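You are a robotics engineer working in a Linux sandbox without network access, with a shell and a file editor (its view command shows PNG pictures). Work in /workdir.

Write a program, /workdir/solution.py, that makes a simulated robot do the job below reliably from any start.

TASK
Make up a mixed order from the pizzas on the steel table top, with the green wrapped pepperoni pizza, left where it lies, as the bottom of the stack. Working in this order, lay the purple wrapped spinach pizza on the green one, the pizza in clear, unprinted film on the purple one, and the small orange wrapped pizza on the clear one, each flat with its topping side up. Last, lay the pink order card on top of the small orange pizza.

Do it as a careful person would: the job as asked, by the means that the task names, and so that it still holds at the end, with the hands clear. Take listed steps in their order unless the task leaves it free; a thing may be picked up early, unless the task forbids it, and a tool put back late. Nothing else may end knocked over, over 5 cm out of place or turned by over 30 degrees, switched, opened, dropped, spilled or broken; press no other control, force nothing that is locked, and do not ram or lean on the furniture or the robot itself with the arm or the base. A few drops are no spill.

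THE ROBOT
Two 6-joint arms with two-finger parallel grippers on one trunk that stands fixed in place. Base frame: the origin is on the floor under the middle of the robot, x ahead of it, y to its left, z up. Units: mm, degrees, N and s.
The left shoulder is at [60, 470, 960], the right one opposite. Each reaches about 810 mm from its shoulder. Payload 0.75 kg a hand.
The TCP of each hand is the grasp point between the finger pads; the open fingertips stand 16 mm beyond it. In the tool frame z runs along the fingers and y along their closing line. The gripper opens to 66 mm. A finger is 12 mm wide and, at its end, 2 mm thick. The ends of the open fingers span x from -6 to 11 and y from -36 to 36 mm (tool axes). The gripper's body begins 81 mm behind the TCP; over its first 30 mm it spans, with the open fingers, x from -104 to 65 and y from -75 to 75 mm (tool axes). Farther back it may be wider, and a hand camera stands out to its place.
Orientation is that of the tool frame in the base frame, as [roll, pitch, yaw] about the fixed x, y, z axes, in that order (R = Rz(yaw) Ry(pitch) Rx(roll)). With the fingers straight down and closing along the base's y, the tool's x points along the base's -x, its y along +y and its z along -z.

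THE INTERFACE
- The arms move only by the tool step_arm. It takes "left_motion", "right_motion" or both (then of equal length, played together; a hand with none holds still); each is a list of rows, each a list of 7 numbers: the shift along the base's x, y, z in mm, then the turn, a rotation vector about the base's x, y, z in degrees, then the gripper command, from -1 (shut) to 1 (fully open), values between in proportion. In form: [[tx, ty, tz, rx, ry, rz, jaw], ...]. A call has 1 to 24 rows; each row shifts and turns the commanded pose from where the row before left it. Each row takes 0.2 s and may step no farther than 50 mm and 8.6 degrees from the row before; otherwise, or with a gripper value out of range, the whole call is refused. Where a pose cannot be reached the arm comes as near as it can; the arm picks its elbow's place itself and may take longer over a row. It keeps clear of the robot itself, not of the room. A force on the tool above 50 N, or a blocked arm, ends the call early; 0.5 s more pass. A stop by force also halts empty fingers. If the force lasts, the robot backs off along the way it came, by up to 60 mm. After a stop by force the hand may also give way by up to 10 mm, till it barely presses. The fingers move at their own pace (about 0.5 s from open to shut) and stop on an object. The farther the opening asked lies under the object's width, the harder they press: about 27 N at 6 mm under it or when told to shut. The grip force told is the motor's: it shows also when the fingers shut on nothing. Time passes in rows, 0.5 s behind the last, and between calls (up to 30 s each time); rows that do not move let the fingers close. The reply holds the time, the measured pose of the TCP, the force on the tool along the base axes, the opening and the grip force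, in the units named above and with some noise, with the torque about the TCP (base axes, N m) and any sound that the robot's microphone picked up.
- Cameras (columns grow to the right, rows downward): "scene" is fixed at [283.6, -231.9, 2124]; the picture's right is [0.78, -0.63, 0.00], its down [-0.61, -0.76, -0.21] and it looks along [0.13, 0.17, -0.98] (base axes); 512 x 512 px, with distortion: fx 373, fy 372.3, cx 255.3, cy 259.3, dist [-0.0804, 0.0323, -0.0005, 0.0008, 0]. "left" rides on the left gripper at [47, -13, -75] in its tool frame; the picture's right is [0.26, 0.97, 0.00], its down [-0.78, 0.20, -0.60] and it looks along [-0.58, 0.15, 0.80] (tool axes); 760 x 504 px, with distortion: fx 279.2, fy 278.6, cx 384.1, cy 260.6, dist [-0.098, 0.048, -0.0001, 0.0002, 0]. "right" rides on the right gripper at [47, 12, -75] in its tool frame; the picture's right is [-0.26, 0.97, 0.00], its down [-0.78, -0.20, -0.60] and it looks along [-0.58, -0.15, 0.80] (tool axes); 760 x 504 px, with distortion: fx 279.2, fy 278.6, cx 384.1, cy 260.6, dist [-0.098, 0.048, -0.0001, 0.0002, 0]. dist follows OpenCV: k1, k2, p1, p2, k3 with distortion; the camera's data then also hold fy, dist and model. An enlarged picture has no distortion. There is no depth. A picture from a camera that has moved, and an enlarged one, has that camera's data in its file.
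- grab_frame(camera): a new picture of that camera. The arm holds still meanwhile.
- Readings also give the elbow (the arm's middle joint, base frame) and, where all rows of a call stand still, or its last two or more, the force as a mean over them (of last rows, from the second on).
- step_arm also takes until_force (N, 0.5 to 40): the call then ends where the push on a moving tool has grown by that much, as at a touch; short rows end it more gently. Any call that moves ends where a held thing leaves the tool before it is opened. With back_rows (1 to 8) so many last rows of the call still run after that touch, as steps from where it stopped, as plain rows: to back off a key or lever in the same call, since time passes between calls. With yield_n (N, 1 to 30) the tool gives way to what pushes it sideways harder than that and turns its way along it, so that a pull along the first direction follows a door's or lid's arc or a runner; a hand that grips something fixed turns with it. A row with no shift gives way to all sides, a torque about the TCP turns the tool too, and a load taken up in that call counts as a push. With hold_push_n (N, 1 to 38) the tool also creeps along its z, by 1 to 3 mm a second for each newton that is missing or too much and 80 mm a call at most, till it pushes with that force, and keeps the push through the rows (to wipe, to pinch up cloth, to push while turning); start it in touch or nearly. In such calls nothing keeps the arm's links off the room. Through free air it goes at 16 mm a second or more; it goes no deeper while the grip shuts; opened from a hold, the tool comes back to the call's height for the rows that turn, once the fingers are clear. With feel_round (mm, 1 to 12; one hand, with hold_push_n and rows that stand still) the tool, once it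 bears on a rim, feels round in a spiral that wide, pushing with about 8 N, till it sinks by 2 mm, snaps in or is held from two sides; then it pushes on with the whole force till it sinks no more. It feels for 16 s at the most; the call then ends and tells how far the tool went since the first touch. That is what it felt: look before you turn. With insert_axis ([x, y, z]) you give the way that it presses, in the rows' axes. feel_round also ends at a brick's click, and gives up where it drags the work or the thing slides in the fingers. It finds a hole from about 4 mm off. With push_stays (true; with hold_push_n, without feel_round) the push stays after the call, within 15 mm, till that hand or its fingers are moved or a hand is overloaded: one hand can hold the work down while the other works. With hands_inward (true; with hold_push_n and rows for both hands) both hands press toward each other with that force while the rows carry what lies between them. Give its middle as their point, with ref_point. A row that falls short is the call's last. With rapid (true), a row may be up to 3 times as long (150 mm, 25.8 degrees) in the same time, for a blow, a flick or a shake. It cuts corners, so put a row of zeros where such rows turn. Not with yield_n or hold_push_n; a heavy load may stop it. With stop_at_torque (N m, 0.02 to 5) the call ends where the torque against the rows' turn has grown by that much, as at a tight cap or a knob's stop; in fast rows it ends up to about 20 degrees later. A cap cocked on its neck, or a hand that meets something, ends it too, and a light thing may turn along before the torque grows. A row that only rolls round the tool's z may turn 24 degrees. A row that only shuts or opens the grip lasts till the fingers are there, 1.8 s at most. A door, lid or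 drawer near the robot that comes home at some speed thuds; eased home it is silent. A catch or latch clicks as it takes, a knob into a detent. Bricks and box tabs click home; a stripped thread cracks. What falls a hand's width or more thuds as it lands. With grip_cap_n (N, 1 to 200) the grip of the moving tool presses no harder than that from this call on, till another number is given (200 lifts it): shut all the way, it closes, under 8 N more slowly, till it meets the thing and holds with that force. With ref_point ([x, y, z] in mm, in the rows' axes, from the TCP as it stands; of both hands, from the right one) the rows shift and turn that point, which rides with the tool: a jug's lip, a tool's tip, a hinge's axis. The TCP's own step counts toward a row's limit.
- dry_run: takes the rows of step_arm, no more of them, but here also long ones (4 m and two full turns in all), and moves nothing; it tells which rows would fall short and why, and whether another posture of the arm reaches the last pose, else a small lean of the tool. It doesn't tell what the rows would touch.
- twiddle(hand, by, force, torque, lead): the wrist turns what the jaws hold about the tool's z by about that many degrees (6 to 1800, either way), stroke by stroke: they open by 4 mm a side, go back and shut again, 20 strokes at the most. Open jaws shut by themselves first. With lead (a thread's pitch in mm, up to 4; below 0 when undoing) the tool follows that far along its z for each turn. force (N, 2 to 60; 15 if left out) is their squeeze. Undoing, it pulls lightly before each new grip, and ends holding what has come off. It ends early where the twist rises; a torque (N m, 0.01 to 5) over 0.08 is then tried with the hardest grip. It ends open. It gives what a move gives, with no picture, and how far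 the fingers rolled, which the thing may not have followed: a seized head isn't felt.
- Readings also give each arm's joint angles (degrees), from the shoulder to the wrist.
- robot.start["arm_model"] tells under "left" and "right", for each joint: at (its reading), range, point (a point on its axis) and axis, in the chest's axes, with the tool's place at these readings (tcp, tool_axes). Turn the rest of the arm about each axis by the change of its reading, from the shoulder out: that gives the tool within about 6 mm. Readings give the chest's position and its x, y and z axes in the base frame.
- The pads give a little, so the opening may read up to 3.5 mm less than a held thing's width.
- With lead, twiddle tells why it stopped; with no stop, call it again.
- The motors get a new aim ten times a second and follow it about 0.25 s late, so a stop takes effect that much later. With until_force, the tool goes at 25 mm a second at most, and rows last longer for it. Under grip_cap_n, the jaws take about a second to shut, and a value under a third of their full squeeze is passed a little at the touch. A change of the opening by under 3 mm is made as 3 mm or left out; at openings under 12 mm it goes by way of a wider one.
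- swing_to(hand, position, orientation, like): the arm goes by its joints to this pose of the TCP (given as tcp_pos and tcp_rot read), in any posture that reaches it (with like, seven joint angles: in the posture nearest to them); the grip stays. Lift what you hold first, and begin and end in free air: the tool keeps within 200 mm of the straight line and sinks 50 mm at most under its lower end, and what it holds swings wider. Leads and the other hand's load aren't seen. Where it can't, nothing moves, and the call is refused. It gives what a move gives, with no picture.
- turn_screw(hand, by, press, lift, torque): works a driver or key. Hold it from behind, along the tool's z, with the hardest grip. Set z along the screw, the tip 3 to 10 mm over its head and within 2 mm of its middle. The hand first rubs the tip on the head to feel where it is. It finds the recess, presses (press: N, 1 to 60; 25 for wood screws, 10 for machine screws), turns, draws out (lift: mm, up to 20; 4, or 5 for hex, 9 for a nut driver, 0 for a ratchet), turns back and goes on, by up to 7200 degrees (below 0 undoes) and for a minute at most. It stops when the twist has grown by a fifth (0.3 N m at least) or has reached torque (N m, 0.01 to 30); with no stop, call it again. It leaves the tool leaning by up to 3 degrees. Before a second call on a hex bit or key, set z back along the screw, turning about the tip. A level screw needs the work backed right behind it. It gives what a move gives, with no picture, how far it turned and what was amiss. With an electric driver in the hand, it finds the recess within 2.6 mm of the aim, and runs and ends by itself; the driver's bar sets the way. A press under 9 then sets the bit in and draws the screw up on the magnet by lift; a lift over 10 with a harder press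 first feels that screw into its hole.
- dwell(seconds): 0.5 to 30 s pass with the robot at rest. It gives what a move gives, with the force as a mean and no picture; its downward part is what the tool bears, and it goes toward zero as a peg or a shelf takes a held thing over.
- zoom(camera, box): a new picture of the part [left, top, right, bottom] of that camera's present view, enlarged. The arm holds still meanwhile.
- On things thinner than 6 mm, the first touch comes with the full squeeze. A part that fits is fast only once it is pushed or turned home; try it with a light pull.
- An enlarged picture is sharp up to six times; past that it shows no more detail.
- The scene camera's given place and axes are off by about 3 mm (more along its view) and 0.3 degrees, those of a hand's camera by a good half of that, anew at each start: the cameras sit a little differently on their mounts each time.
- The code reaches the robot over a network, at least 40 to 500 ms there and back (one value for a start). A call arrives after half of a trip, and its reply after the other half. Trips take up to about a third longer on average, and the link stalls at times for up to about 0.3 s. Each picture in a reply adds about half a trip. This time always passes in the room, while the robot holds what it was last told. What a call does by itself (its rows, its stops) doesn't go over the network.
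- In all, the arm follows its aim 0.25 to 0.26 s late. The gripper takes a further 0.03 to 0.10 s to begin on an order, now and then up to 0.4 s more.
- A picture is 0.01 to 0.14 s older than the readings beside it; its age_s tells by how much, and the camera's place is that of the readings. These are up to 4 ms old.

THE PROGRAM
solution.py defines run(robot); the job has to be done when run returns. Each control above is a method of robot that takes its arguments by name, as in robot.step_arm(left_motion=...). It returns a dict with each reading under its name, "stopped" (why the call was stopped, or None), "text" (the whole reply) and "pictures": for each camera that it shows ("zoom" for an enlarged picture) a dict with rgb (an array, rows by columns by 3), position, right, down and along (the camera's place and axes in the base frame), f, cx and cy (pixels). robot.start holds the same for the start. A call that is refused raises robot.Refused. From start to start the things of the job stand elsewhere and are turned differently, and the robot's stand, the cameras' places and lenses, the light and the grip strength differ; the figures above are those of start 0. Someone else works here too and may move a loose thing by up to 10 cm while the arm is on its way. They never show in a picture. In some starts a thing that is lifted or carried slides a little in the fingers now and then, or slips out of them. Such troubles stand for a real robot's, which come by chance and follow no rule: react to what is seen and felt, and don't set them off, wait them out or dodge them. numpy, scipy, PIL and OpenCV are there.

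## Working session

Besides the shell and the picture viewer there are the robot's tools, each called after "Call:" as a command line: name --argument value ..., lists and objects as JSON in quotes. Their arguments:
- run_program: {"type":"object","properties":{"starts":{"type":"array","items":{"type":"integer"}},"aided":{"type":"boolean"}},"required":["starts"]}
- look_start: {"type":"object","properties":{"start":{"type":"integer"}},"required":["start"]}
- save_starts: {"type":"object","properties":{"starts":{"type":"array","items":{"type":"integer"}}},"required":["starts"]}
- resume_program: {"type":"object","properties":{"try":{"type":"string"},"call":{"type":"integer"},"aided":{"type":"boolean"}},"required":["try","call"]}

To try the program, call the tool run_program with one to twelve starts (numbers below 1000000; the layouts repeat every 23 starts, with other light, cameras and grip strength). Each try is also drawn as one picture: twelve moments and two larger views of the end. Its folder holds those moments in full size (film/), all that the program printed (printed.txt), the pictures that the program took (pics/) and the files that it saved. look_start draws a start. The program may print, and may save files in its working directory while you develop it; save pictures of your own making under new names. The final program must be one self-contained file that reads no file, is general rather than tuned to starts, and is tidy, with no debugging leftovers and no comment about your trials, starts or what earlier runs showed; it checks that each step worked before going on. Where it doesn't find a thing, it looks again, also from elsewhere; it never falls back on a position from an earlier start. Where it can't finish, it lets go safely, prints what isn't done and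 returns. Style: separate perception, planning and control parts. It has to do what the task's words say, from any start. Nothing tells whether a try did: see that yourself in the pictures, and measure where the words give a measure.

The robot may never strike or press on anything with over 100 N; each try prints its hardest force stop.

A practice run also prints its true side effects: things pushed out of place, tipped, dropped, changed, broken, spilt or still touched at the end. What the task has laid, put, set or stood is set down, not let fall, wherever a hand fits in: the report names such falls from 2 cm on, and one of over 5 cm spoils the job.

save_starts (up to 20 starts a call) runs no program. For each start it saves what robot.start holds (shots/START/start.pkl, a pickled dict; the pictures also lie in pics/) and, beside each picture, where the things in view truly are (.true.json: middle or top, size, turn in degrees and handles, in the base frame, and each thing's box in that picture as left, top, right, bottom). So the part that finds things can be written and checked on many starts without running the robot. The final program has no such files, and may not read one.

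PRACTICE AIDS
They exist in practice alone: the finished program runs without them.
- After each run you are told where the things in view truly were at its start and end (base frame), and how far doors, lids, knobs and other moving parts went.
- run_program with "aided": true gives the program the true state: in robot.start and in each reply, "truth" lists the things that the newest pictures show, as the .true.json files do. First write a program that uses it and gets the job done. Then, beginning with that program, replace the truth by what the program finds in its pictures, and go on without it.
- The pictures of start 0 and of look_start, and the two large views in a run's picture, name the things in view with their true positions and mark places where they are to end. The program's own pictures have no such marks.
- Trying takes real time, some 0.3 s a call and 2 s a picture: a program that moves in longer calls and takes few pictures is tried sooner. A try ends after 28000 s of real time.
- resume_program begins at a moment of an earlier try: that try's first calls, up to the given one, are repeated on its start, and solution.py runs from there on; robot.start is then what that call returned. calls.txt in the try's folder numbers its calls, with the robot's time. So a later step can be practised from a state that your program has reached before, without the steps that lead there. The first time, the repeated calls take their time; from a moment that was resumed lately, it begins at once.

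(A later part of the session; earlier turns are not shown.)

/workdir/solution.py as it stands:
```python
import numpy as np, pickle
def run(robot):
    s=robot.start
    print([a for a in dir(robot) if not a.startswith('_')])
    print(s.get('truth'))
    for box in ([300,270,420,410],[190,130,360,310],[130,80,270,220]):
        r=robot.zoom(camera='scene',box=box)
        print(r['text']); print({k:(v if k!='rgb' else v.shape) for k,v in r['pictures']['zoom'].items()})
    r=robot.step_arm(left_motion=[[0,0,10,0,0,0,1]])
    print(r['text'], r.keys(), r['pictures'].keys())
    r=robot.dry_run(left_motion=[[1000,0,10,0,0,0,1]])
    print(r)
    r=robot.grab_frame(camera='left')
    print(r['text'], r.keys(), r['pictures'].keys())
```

View /workdir/pics/t0.png

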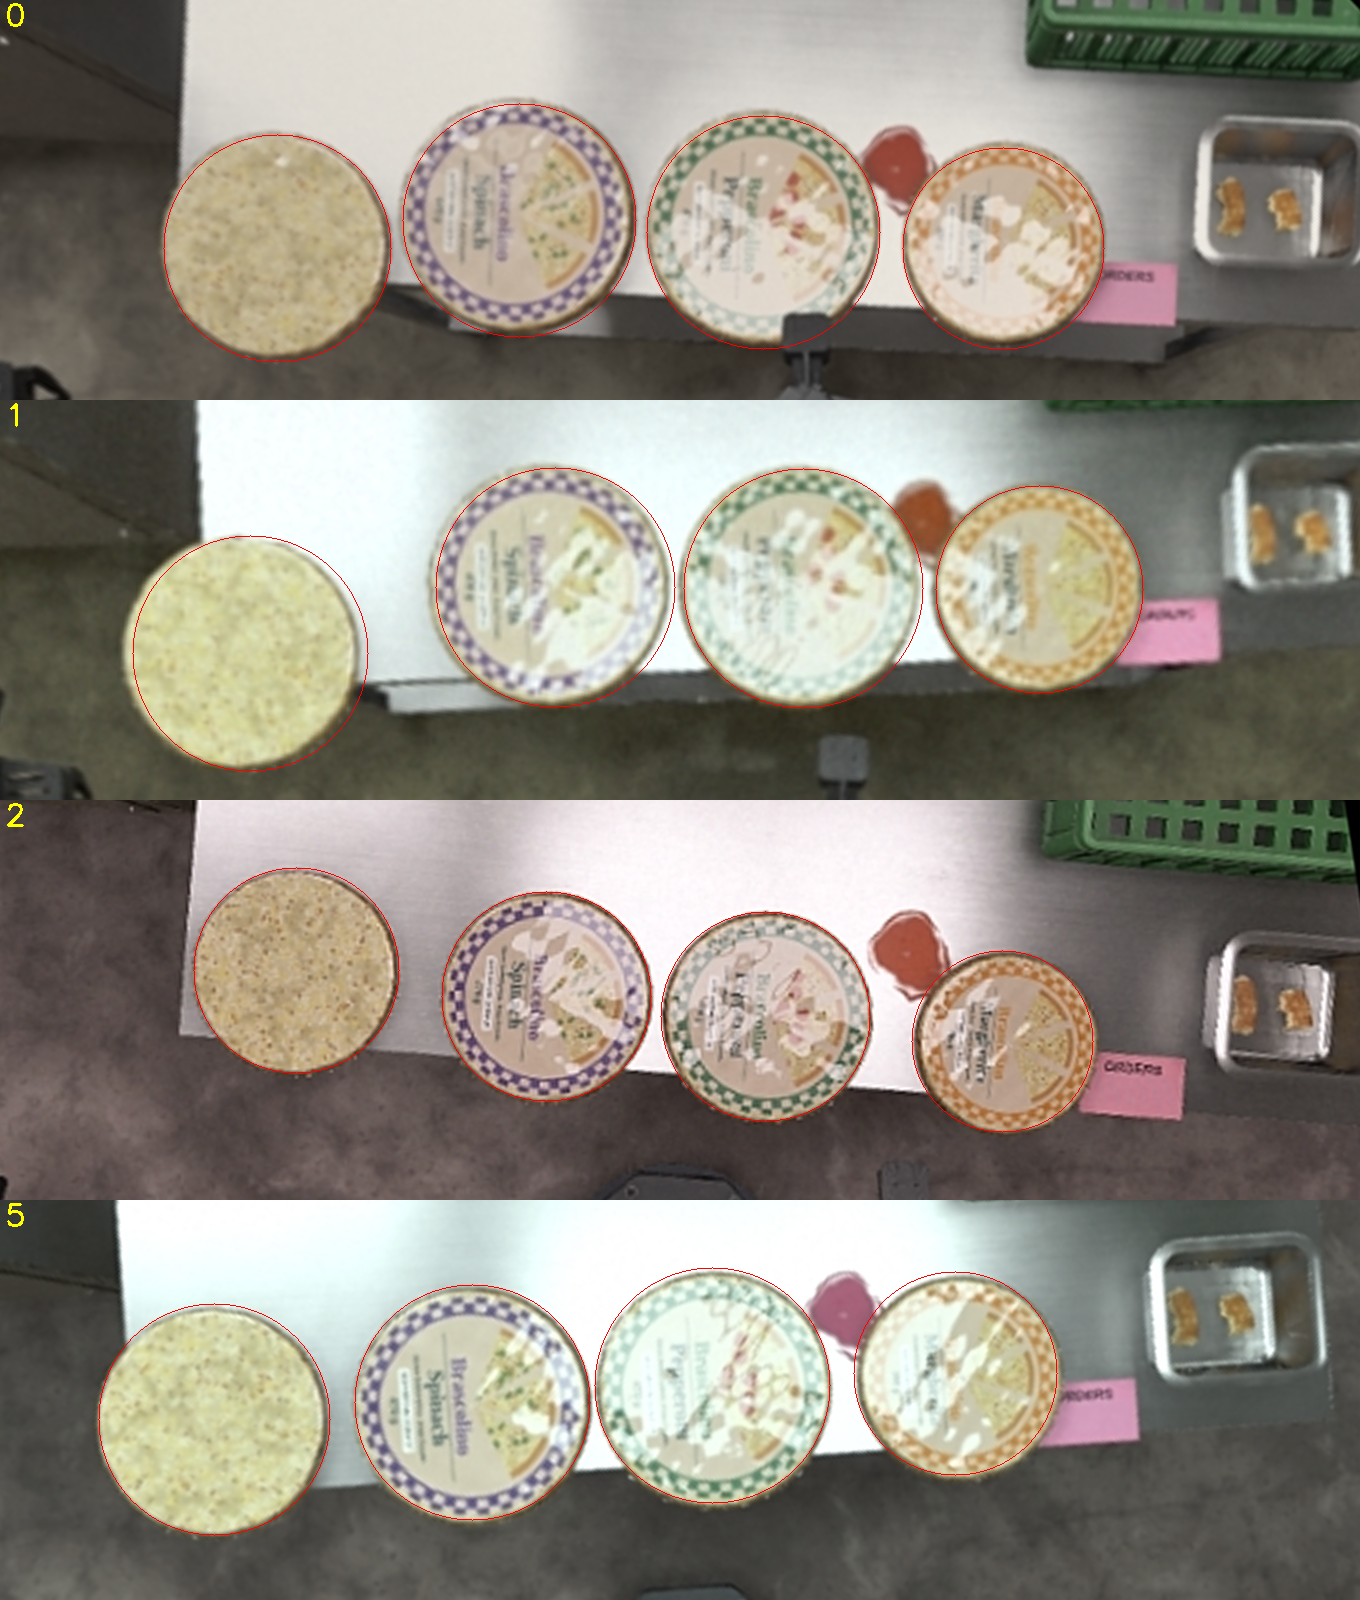

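View /workdir/pics/t1.png

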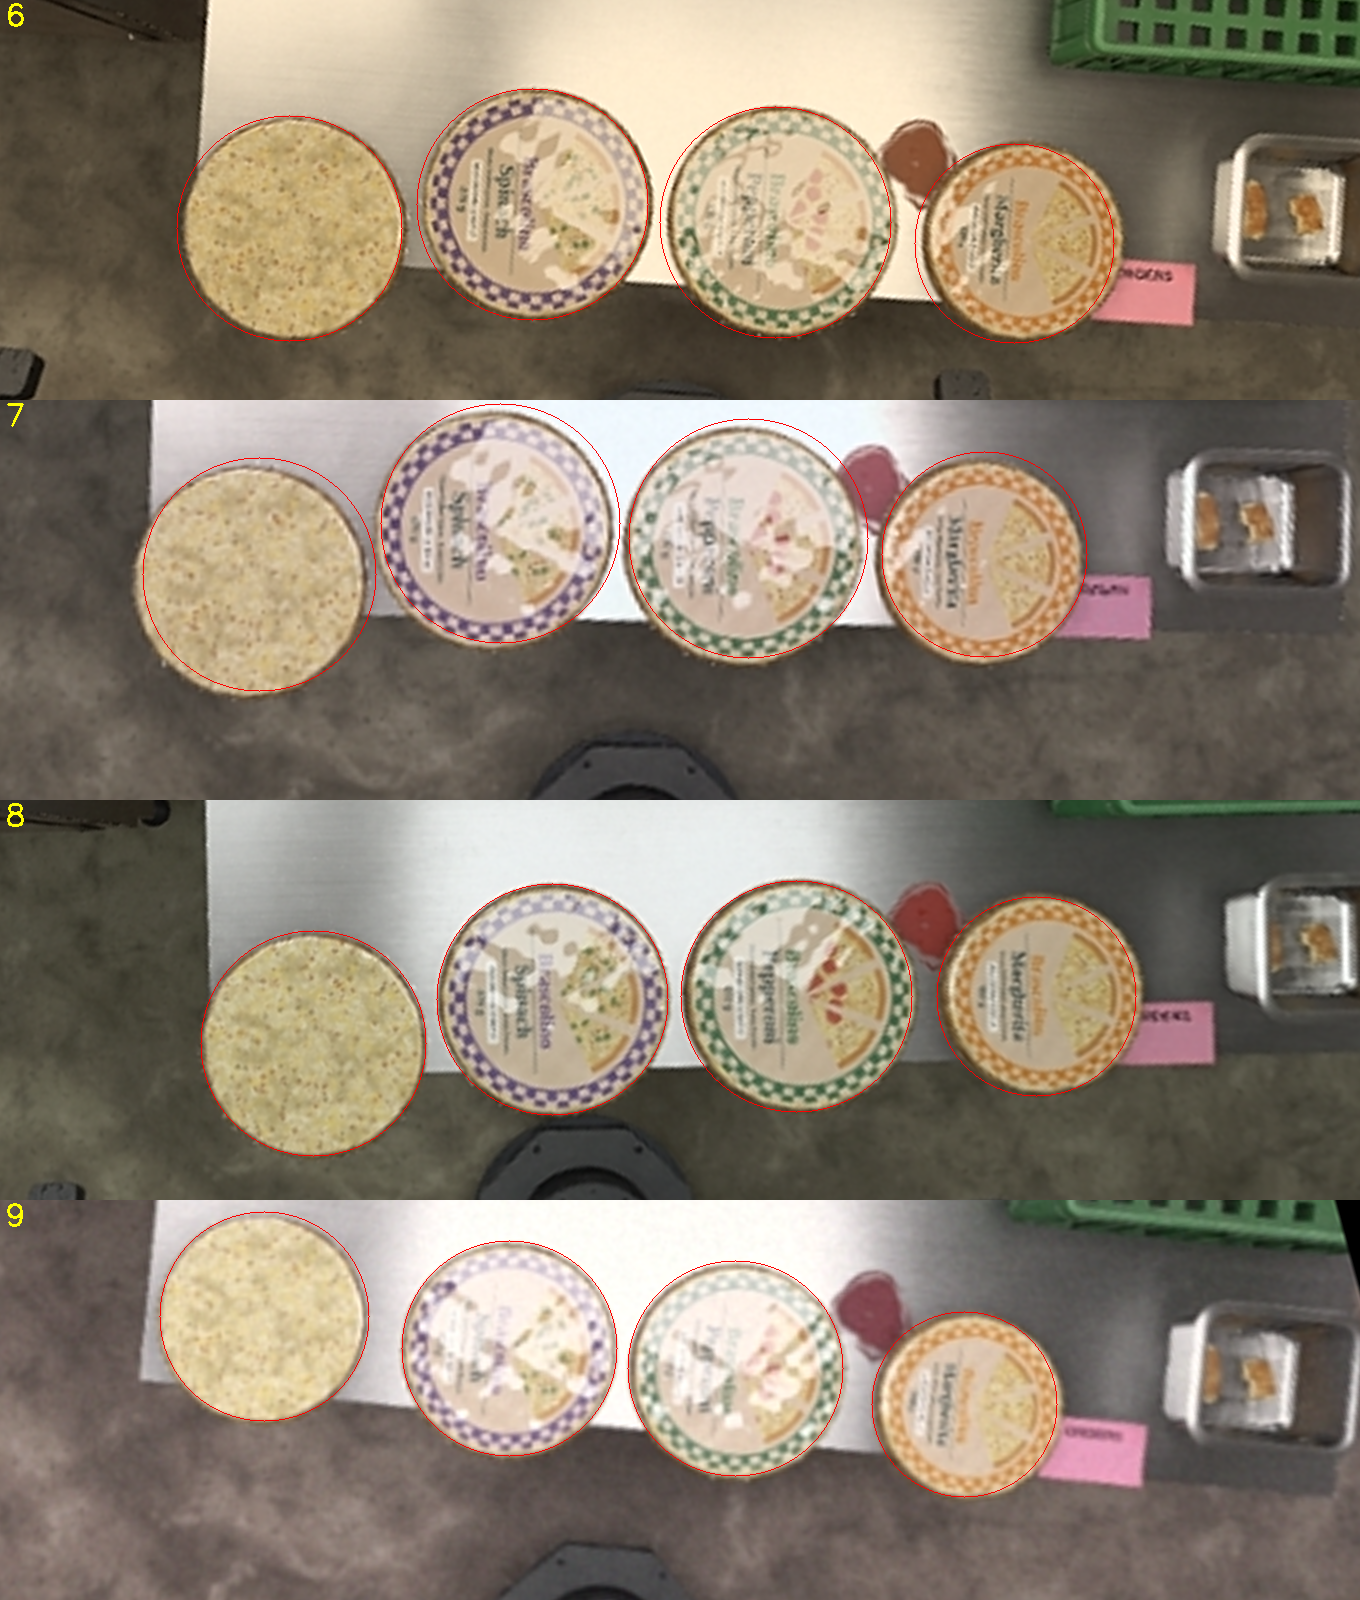

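View /workdir/pics/t2.png

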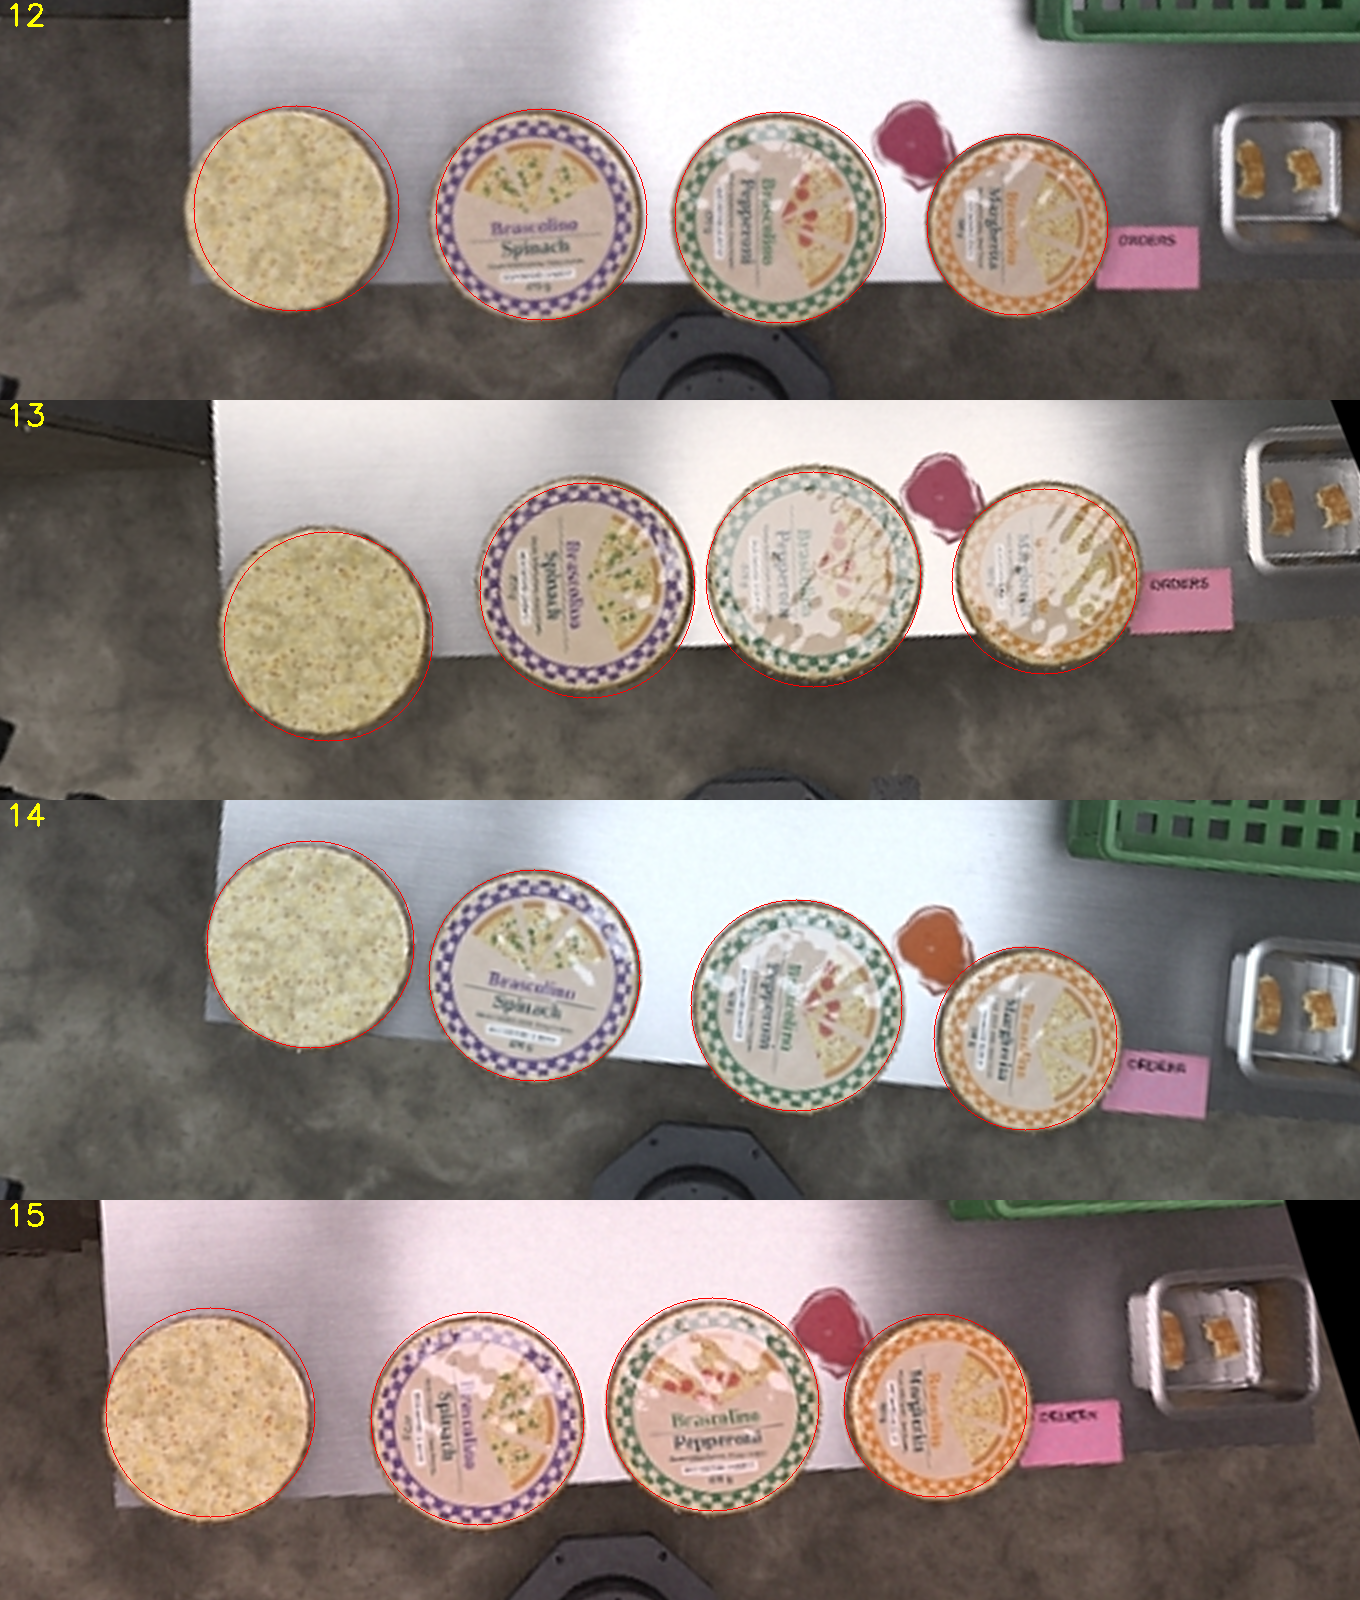

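View /workdir/pics/t3.png

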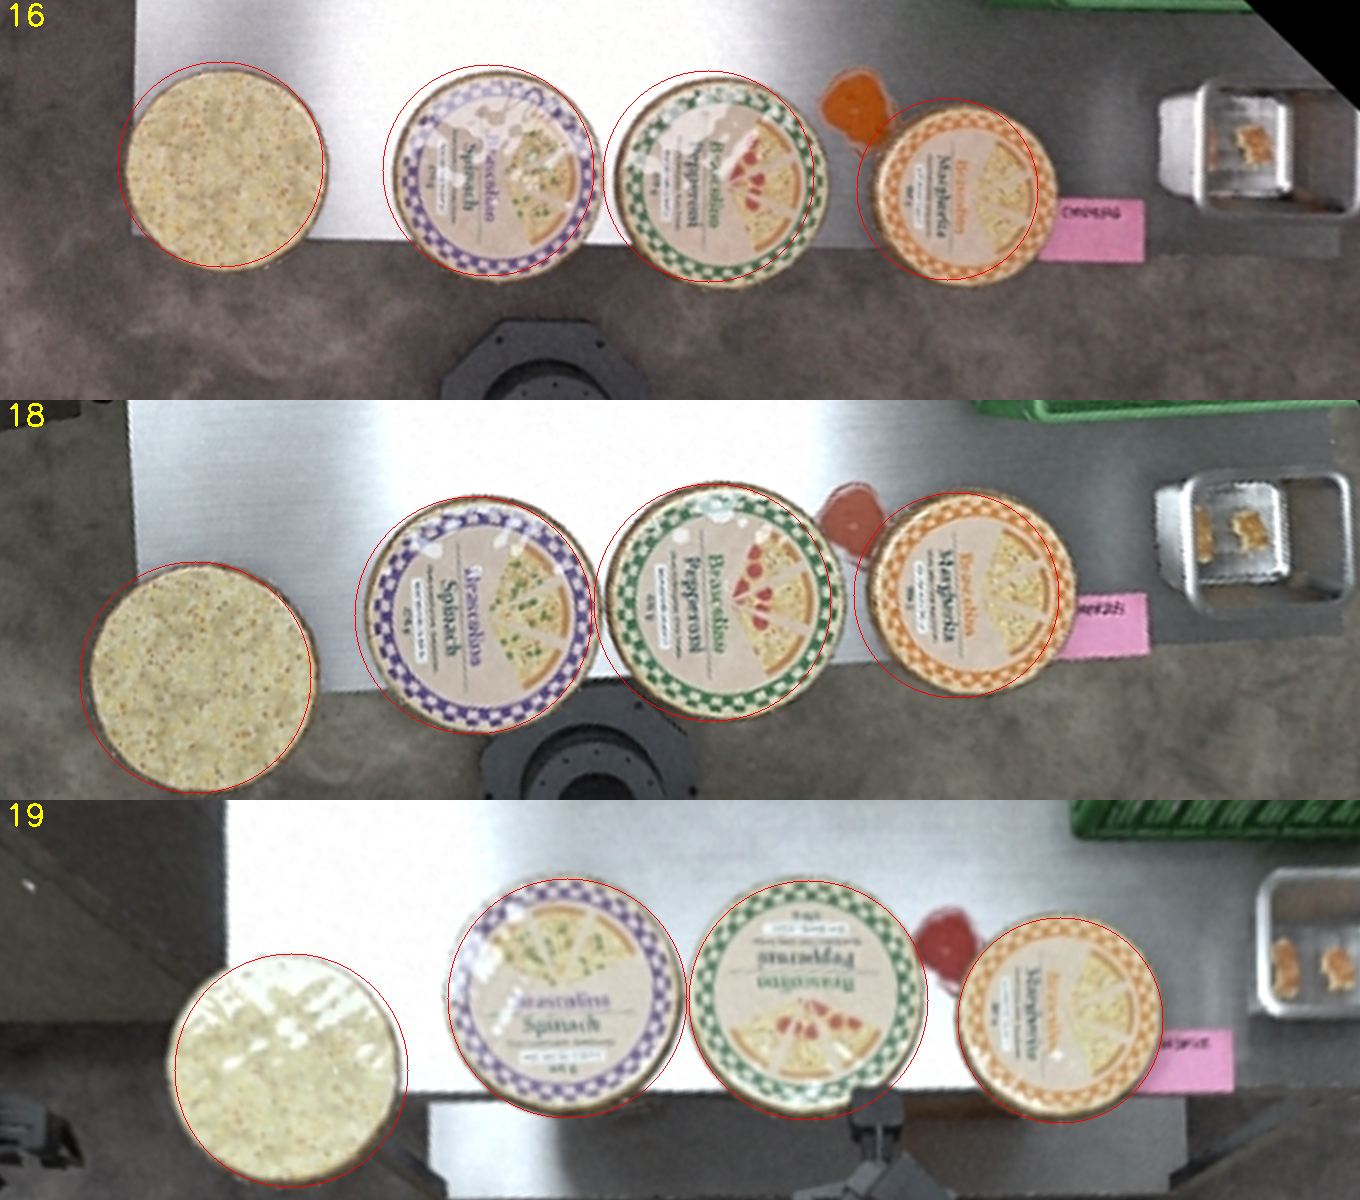

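View /workdir/runs/002_start0/film.png

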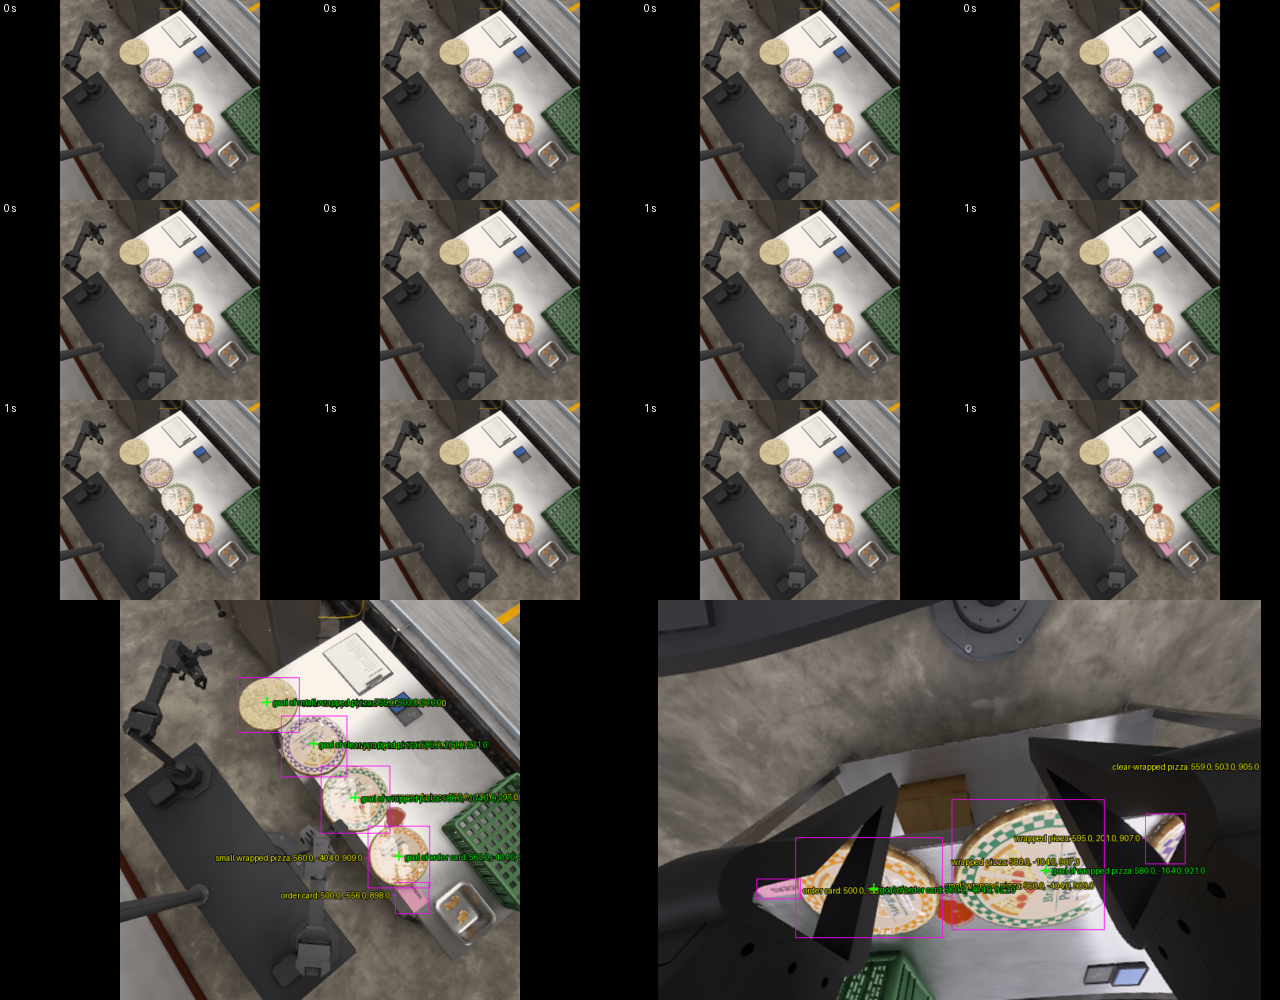

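```bash
cd /workdir; ls -R runs; head -c 1500 runs/002_start0/printed.txt; cat runs/002_start0/calls.txt
```

```text
runs:
002_start0

runs/002_start0:
calls.txt
film
film.png
pics
printed.txt
solution.py

runs/002_start0/film:
00_0s.png
01_0s.png
02_0s.png
03_0s.png
04_0s.png
05_0s.png
06_1s.png
07_1s.png
08_1s.png
09_1s.png
10_1s.png
11_1s.png

runs/002_start0/pics:
000_left.json
000_left.png
000_right.json
000_right.png
000_scene.json
000_scene.png
001_zoom.json
001_zoom.png
002_zoom.json
002_zoom.png
003_zoom.json
003_zoom.png
006_left.json
006_left.png
['Refused', 'start']
[{'name': 'wrapped pizza', 'centre': [595.0, 201.0, 907.0], 'size': [294.0, 294.0, 22.0], 'yaw': 177.0, 'tilt': 0, 'foot_top_z': [897.0, 918.0]}, {'name': 'wrapped pizza', 'centre': [580.0, -104.0, 907.0], 'size': [294.0, 294.0, 22.0], 'yaw': 177.0, 'tilt': 0, 'foot_top_z': [897.0, 918.0]}, {'name': 'clear-wrapped pizza', 'centre': [559.0, 503.0, 905.0], 'size': [287.0, 287.0, 16.0], 'yaw': 177.0, 'tilt': 0, 'foot_top_z': [897.0, 913.0]}, {'name': 'small wrapped pizza', 'centre': [560.0, -404.0, 909.0], 'size': [254.0, 254.0, 22.0], 'yaw': 177.0, 'tilt': 1, 'foot_top_z': [896.0, 921.0]}, {'name': 'order card', 'centre': [500.0, -556.0, 898.0], 'size': [127.0, 76.0, 2.0], 'yaw': -93.0, 'tilt': 1, 'foot_top_z': [896.0, 900.0]}]
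3.55 times; it has an f, cx and cy of its own
{'position': array([ 283.6, -231.9, 2124. ]), 'right': array([ 0.7793, -0.6267,  0.    ]), 'down': array([-0.612 , -0.7611, -0.2149]), 'along': array([ 0.1347,  0.1675, -0.9766]), 'f': 1324.1, 'cx': -123.3, 'cy': -38.2, 'age_s': 0.112, 'rgb': (512, 512, 3)}
2.80 times; it has an f, cx and cy of its own
{'position': array([ 283.6, -231.9, 2124. ]), 'right': array([ 0.7793, -0.6267,  0.    ]), 'down': array([-0.612 , -0.7611, -0.2149]), 'along': array([ 0.1347,  0.1675, -0.9766]), 'f': 1046.2, 'cx': 199.7, 'cy': 368.3, 'age_s': 0.102, 'rgb': (512, 512, 3)}
3.54 times; it has an f, cx and cy of its own
{'position': array([ 283.6, -231.9, 2124. ]), 'right': array([ 0.7793, -0.6267,  0.    ]),1 0.1 s zoom
2 0.1 s zoom
3 0.2 s zoom
4 1.1 s step_arm
5 1.1 s dry_run
6 1.2 s grab_frame
```

```bash
cd /workdir; python3 -c "
import cv2,numpy as np
cv2.imwrite('pics/z.png',np.hstack([cv2.imread(f'runs/002_start0/pics/00{i}_zoom.png') for i in (1,2,3)]))
print(cv2.imread('runs/002_start0/film/00_0s.png').shape)
"
```

```text
(400, 640, 3)
```

View /workdir/pics/z.png

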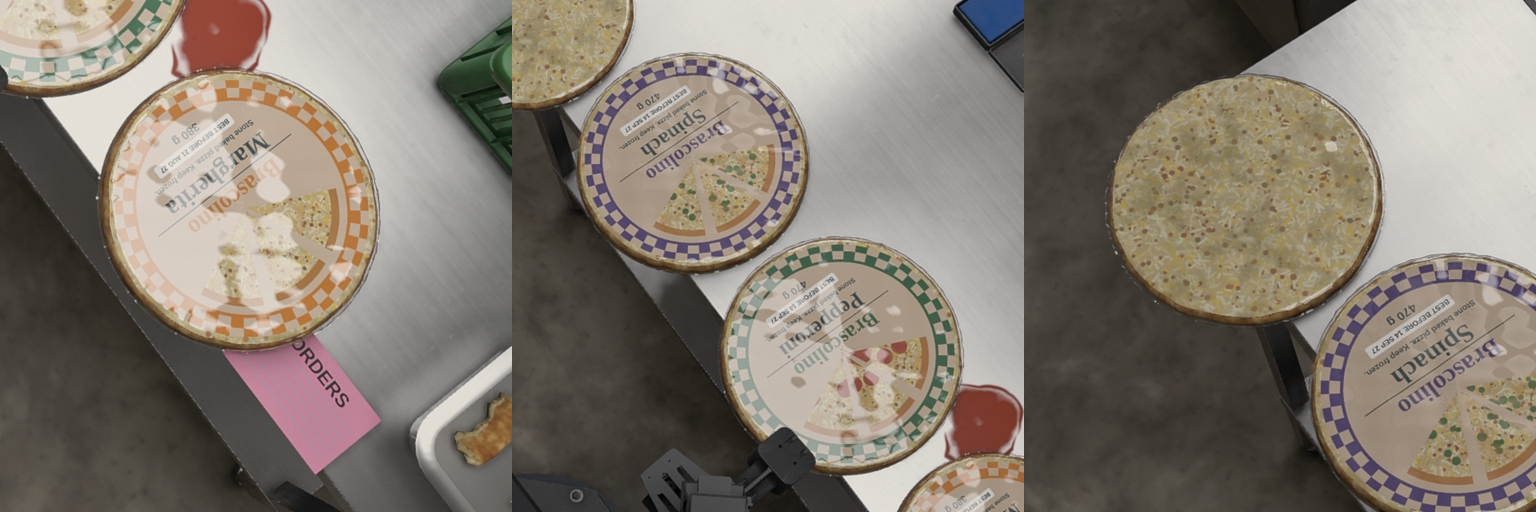

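```bash
cd /workdir; cat > base.py <<'E'
import numpy as np, pickle, cv2
from scipy.spatial.transform import Rotation as Rot
from scipy.optimize import least_squares
np.set_printoptions(precision=1,suppress=True,linewidth=200)
def proj(c,P):
    P=np.asarray(P,float); d=P-np.asarray(c['position'])
    z=d@np.asarray(c['along']); x=d@np.asarray(c['right'])/z; y=d@np.asarray(c['down'])/z
    if 'dist' in c and c['dist'] is not None:
        k1,k2,p1,p2,k3=c['dist']; r=x*x+y*y; g=1+k1*r+k2*r*r+k3*r**3
        x,y=x*g+2*p1*x*y+p2*(r+2*x*x), y*g+p1*(r+2*y*y)+2*p2*x*y
    return np.stack([c['cx']+c['f']*x,c['cy']+c.get('fy',c['f'])*y],-1)
class Kin:
    def __init__(s,start,hand):
        m=start['arm_model'][hand]; c=np.array(start['chest position'])
        s.at=np.array(m['at']); s.rng=np.array(m['range']); s.pt=np.array(m['point'])+c; s.ax=np.array(m['axis'])
        s.tcp=np.array(m['tcp'])+c; s.R=Rot.from_matrix(np.array(m['tool_axes']).T).as_matrix()
    def fk(s,q):
        p,R=s.tcp,s.R
        for j in range(6,-1,-1):
            T=Rot.from_rotvec(s.ax[j]*np.radians(q[j]-s.at[j])).as_matrix()
            p=s.pt[j]+T@(p-s.pt[j]); R=T@R
        return p,R
    def ik(s,p,R,q0):
        I=[0,1,3,4,5,6]
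        def full(x):
            q=np.zeros(7); q[I]=x; return q
        def f(x):
            a,B=s.fk(full(x)); return np.r_[a-p,200*Rot.from_matrix(B@R.T).as_rotvec()]
        r=least_squares(f,np.array(q0,float)[I],bounds=(s.rng[I,0],s.rng[I,1]))
        return full(r.x),np.linalg.norm(r.fun)
def side_R(hand,yaw,pitch=0):
    z=np.array([1.,0,0]); y=np.array([0,0,-1. if hand=='left' else 1.])
    return Rot.from_euler('yz',[pitch,yaw],degrees=True).as_matrix()@np.stack([np.cross(y,z),y,z],1)
class Bot:
    def __init__(s,robot):
        s.r=robot; s.s=robot.start; s.jaw={'left':1,'right':1}; s.log=[]
        if 'arm_model' in robot.start: s.kin={h:Kin(robot.start,h) for h in s.jaw}
    def pose(s,h): return np.array(s.s[h+'_tcp_pos']),Rot.from_euler('xyz',s.s[h+'_tcp_rot'],degrees=True).as_matrix()
    def rep(s,h,tag,p=None,R=None):
        a,B=s.pose(h)
        e='' if p is None else f'err {a-p} {Rot.from_matrix(B@R.T).as_rotvec(degrees=True)}'
        print(f"{s.s['time_s']:.1f} {h} {tag} {a} {e} F {s.s[h+'_wrist_force']} T {s.s[h+'_torque']} w {s.s[h+'_width']} g {s.s[h+'_grip_force']} q {s.s[h+'_joint angles']} {s.s['stopped'] or ''}", *[f'{k}: {v}' for k,v in s.s.items() if 'sound' in k or 'hear' in k])
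    def rel(s,h,d,w=(0,0,0),step=30,still=0,**k):
        d=np.array(d,float); w=np.array(w,float)
        n=int(max(1,np.ceil(np.linalg.norm(d)/step),np.ceil(np.linalg.norm(w)/6)))
        rows=[[*(d/n),*(w/n),s.jaw[h]]]*n+[[0]*6+[s.jaw[h]]]*still
        for i in range(0,len(rows),24):
            s.s=s.r.step_arm(**{h+'_motion':[[float(v) for v in r] for r in rows[i:i+24]]},**k)
            if s.s['stopped']: break
    def move(s,h,p,R,it=1,**k):
        p=np.array(p,float)
        for i in range(it):
            a,B=s.pose(h); s.rel(h,p-a,Rot.from_matrix(R@B.T).as_rotvec(degrees=True),**k); s.rep(h,'move',p,R)
    def grip(s,h,j,**k):
        s.jaw[h]=j; s.rel(h,[0,0,0],still=1,**k); s.rep(h,'grip')
    def swing(s,h,p,R):
        sg=1 if h=='left' else -1
        q,e=s.kin[h].ik(np.array(p,float),R,[0,10,140,0,-60,-90*sg]); print('ik',q,e)
        s.s=s.r.swing_to(hand=h,position=[float(v) for v in p],orientation=Rot.from_matrix(R).as_euler('xyz',degrees=True).tolist(),like=q.tolist()); s.rep(h,'swing',np.array(p),R)
    def snap(s,cam,tag=''):
        r=s.r.grab_frame(camera=cam); c=r['pictures'][cam]
        s.log.append(dict(cam=cam,tag=tag,pic=c,truth=r.get('truth'),state={k:v for k,v in s.s.items() if k not in('pictures','text')})); return r
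    def zoom(s,P,rad,tag=''):
        if not hasattr(s,'sc'): s.sc=s.r.start['pictures'].get('scene') or s.r.grab_frame(camera='scene')['pictures']['scene']
        u=proj(s.sc,P); k=rad*s.sc['f']/((np.array(P)-s.sc['position'])@s.sc['along'])
        r=s.r.zoom(camera='scene',box=[int(np.clip(v,0,512)) for v in (u[0]-k,u[1]-k,u[0]+k,u[1]+k)])
        s.log.append(dict(cam='zoom',tag=tag,pic=r['pictures']['zoom'],truth=r.get('truth'),state={k:v for k,v in s.s.items() if k not in('pictures','text')})); return r
    def save(s): pickle.dump(s.log,open('log.pkl','wb'))
E
cat > e1.py <<'E'
def run(robot):
    b=Bot(robot); T=robot.start['truth']
    pickle.dump(robot.start,open('start.pkl','wb'))
    try:
        pu,gr,cl,og,cd=[np.array(t['centre']) for t in T]
        b.swing('left',cl+[-220,0,150],side_R('left',0))
        b.swing('right',og+[-220,0,150],side_R('right',0))
        for n,t in zip('pu gr cl og cd'.split(),T): b.zoom(t['centre'],190,n)
        for h,c,n,yaw in (('left',cl,'cl',0),('left',pu,'pu',0),('left',gr,'gr',-35),('left',None,0,0),('right',og,'og',0),('right',gr,'gr',25)):
            if c is None:
                b.move(h,cl+[-220,0,150],side_R('left',0)); continue
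            R=side_R(h,yaw); a=R[:,2]
            for back,up in ((180,150),(180,80),(180,10),(180,80),(120,80),(180,150)):
                b.move(h,c-a*back+[0,0,up],R,it=2); b.snap(h,n)
    finally: b.save()
E
cat base.py e1.py > solution.py
```

```text
(no output)
```

Call:
run_program --starts '[0]' --aided true

```text
start 0: the program crashed; ended at 0 s after 0 calls; force stops 0; side effects: none; picture: runs/003_start0/film.png
truly, at the start (base frame, mm): wrapped pizza middle [595.0, 201.0, 907.0], turned 177.0 degrees; wrapped pizza middle [580.0, -104.0, 907.0], turned 177.0 degrees; clear-wrapped pizza middle [559.0, 503.0, 905.0], turned 177.0 degrees; small wrapped pizza middle [560.0, -404.0, 909.0], turned 177.0 degrees; order card middle [500.0, -556.0, 898.0], turned -93.0 degrees
truly, at the end (base frame, mm): wrapped pizza middle [595.0, 201.0, 907.0], turned 177.0 degrees; wrapped pizza middle [580.0, -104.0, 907.0], turned 177.0 degrees; clear-wrapped pizza middle [559.0, 503.0, 905.0], turned 177.0 degrees; small wrapped pizza middle [560.0, -404.0, 909.0], turned 177.0 degrees; order card middle [500.0, -556.0, 898.0], turned -93.0 degrees
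Traceback (most recent call last):
  File "solution.py", line 74, in run
    b.swing('left',cl+[-220,0,150],side_R('left',0))
    ~~~~~~~^^^^^^^^^^^^^^^^^^^^^^^^^^^^^^^^^^^^^^^^^
  File "solution.py", line 58, in swing
    q,e=s.kin[h].ik(np.array(p,float),R,[0,10,140,0,-60,-90*sg]); print('ik',q,e)
        ~~~~~~~~~~~^^^^^^^^^^^^^^^^^^^^^^^^^^^^^^^^^^^^^^^^^^^^^
  File "solution.py", line 29, in ik
    r=least_squares(f,np.array(q0,float)[I],bounds=(s.rng[I,0],s.rng[I,1]))
                      ~~~~~~~~~~~~~~~~~~^^^
IndexError: index 6 is out of bounds for axis 0 with size 6
```

```bash
cd /workdir; d=$(ls -d runs/* | tail -1); ls $d; cut -c1-230 $d/printed.txt | head -42
```

```text
film
film.png
log.pkl
pics
printed.txt
solution.py
start.pkl
Traceback (most recent call last):
  File "solution.py", line 74, in run
    b.swing('left',cl+[-220,0,150],side_R('left',0))
    ~~~~~~~^^^^^^^^^^^^^^^^^^^^^^^^^^^^^^^^^^^^^^^^^
  File "solution.py", line 58, in swing
    q,e=s.kin[h].ik(np.array(p,float),R,[0,10,140,0,-60,-90*sg]); print('ik',q,e)
        ~~~~~~~~~~~^^^^^^^^^^^^^^^^^^^^^^^^^^^^^^^^^^^^^^^^^^^^^
  File "solution.py", line 29, in ik
    r=least_squares(f,np.array(q0,float)[I],bounds=(s.rng[I,0],s.rng[I,1]))
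                      ~~~~~~~~~~~~~~~~~~^^^
IndexError: index 6 is out of bounds for axis 0 with size 6
```

```bash
cd /workdir; sed -i 's/\[0,10,140,0,-60,-90\*sg\]/[0,10,0,140,0,-60,-90*sg]/' base.py; python3 -c "
from base import *
s=pickle.load(open('shots/0/start.pkl','rb'))
for h,p in (('left',[339,503,1055]),('left',[340,606,916]),('left',[380,503,905]),('left',[380,503,1000]),('right',[340,-404,1059]),('right',[400,-404,909])):
    k=Kin(s,h); print(k.ik(np.array(p),side_R(h,0),[0,10,0,140,0,-60,0]))
"; cat base.py e1.py > solution.py
```

```text
(array([-22.7, -44.4,   0. , 166.8, -38. , -38.9, 121.3]), np.float64(2.6902384798167234e-13))
(array([-59.5,  22. ,   0. , 159.8, -59.6, -90.9,  88.4]), np.float64(1.9545466901591457e-13))
(array([ -15.4,   27.9,    0. ,  165.3,  -15.9, -102.7,   86.4]), np.float64(2.7315068213591916e-13))
(array([-15.4, -14.1,   0. , 166.3, -17.4, -63.3,  98. ]), np.float64(1.8652202137098907e-13))
(array([ 39.4, -38.9,   0. , 163.9,  55.1, -50.7,  47.7]), np.float64(2.7569735111395018e-11))
(array([ 25.2,  24.6,   0. , 160. ,  25.2, -94.1,  91.9]), np.float64(5.082658271202298e-13))
```

Call:
run_program --starts '[0]' --aided true

```text
start 0: the program ran to its end; ended at 77 s after 98 calls; force stops 0; side effects: none; picture: runs/004_start0/film.png
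truly, at the start (base frame, mm): wrapped pizza middle [595.0, 201.0, 907.0], turned 177.0 degrees; wrapped pizza middle [580.0, -104.0, 907.0], turned 177.0 degrees; clear-wrapped pizza middle [559.0, 503.0, 905.0], turned 177.0 degrees; small wrapped pizza middle [560.0, -404.0, 909.0], turned 177.0 degrees; order card middle [500.0, -556.0, 898.0], turned -93.0 degrees
truly, at the end (base frame, mm): wrapped pizza middle [595.0, 201.0, 907.0], turned 177.0 degrees; wrapped pizza middle [580.0, -104.0, 907.0], turned 177.0 degrees; clear-wrapped pizza middle [559.0, 503.0, 905.0], turned 177.0 degrees; small wrapped pizza middle [560.0, -404.0, 909.0], turned 177.0 degrees; order card middle [500.0, -556.0, 898.0], turned -93.0 degrees
e [ 384.9 -404.7 1056.6] err [ 4.9 -0.7 -2.4] [-0.3  0.3 -0.3] F [13.3, 5.3, -5.6] T [-0.03, -0.3, -0.09] w 66.0 g 0.2 q [27.9, -27.5, 0.0, 158.2, 39.6, -47.8, 60.7] 
63.3 right move [ 379.8 -403.3 1058.9] err [-0.2  0.7 -0.1] [-0.1  0.2 -0. ] F [12.8, 5.2, -5.1] T [-0.02, -0.32, -0.08] w 66.0 g 0.0 q [29.0, -29.0, 0.0, 158.7, 41.1, -47.5, 59.5] 
65.6 right move [ 413.8 -184.  1056.7] err [-3.1 -3.9 -0.3] [ 0.6  0.1 -0.4] F [-7.0, -8.7, 0.9] T [0.17, -0.17, -0.24] w 66.0 g 0.0 q [49.6, -2.2, 0.0, 135.6, 34.0, -48.9, 66.5] 
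66.5 right move [ 416.  -176.9 1056.9] err [-0.9  3.2 -0.1] [-0.1  0.   0.7] F [-8.4, -8.5, -0.6] T [0.09, -0.28, -0.06] w 66.0 g 0.0 q [49.6, -1.5, 0.0, 134.4, 33.0, -47.9, 66.3] 
67.7 right move [ 417.8 -178.7  992.4] err [0.9 1.4 5.4] [ 0.  -0.3  0.3] F [0.4, 3.0, 6.9] T [-0.09, 0.3, 0.03] w 66.0 g 0.0 q [49.3, 10.1, 0.0, 137.6, 27.6, -61.1, 75.6] 
68.5 right move [ 418.7 -181.1  985.6] err [ 1.8 -1.  -1.4] [ 0.3 -0.3 -0.3] F [2.9, 1.2, 7.0] T [-0.15, 0.33, 0.07] w 66.0 g 0.1 q [49.3, 11.5, 0.0, 137.8, 27.9, -62.6, 76.2] 
69.7 right move [ 415.3 -182.9  916.1] err [-1.6 -2.8 -0.9] [-0.4  0.5 -0.4] F [-2.0, -3.6, 7.7] T [-0.12, 0.31, -0.08] w 66.0 g 0.2 q [49.6, 25.3, 0.0, 138.0, 26.0, -74.4, 82.5] 
70.5 right move [ 415.5 -180.9  914.8] err [-1.4 -0.8 -2.2] [-0.   0.3 -0.1] F [-4.4, -7.2, 8.6] T [-0.15, 0.32, -0.07] w 66.0 g 0.0 q [49.6, 25.9, 0.0, 137.7, 25.6, -74.9, 83.0] 
71.8 right move [ 416.6 -176.9  973.7] err [ -0.3   3.2 -13.3] [-1.2  1.   0.6] F [-1.5, -0.4, -11.8] T [0.11, -0.26, 0.07] w 66.0 g 0.1 q [49.6, 12.7, 0.0, 137.8, 27.4, -61.9, 76.1] 
72.5 right move [ 417.1 -178.9  986.5] err [ 0.2  1.2 -0.5] [-0.2 -0.1  0.3] F [1.0, 1.3, -10.9] T [-0.04, 0.01, 0.07] w 66.0 g 0.1 q [49.4, 11.0, 0.0, 137.8, 27.6, -61.7, 75.8] 
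73.6 right move [ 470.1 -157.8 1000.5] err [-1.1 -3.1 13.5] [ 1.4 -1.  -0.4] F [-9.3, -6.8, 3.0] T [0.13, -0.17, -0.14] w 66.0 g 0.1 q [45.0, 15.9, 0.0, 126.2, 24.7, -56.3, 75.8] 
74.4 right move [ 472.1 -153.5  986.2] err [ 0.9  1.2 -0.8] [-0.  -0.1  0.2] F [-9.2, -7.4, 3.3] T [0.08, -0.25, -0.03] w 66.0 g 0.0 q [45.0, 17.9, 0.0, 125.6, 24.0, -56.1, 75.9] 
75.9 right move [ 422.6 -177.4 1048.8] err [ 5.7  2.7 -8.2] [-0.4  0.7 -0.1] F [10.5, 8.8, -6.7] T [0.11, -0.28, -0.01] w 66.0 g 0.0 q [49.0, 0.2, 0.0, 133.8, 33.1, -48.3, 66.7] 
76.7 right move [ 416.  -179.1 1056.2] err [-0.9  1.  -0.8] [-0.1  0.3 -0.2] F [11.1, 9.0, -3.8] T [-0.14, 0.3, 0.24] w 66.0 g 0.1 q [49.8, -1.6, 0.0, 134.5, 34.5, -48.1, 65.5]
```

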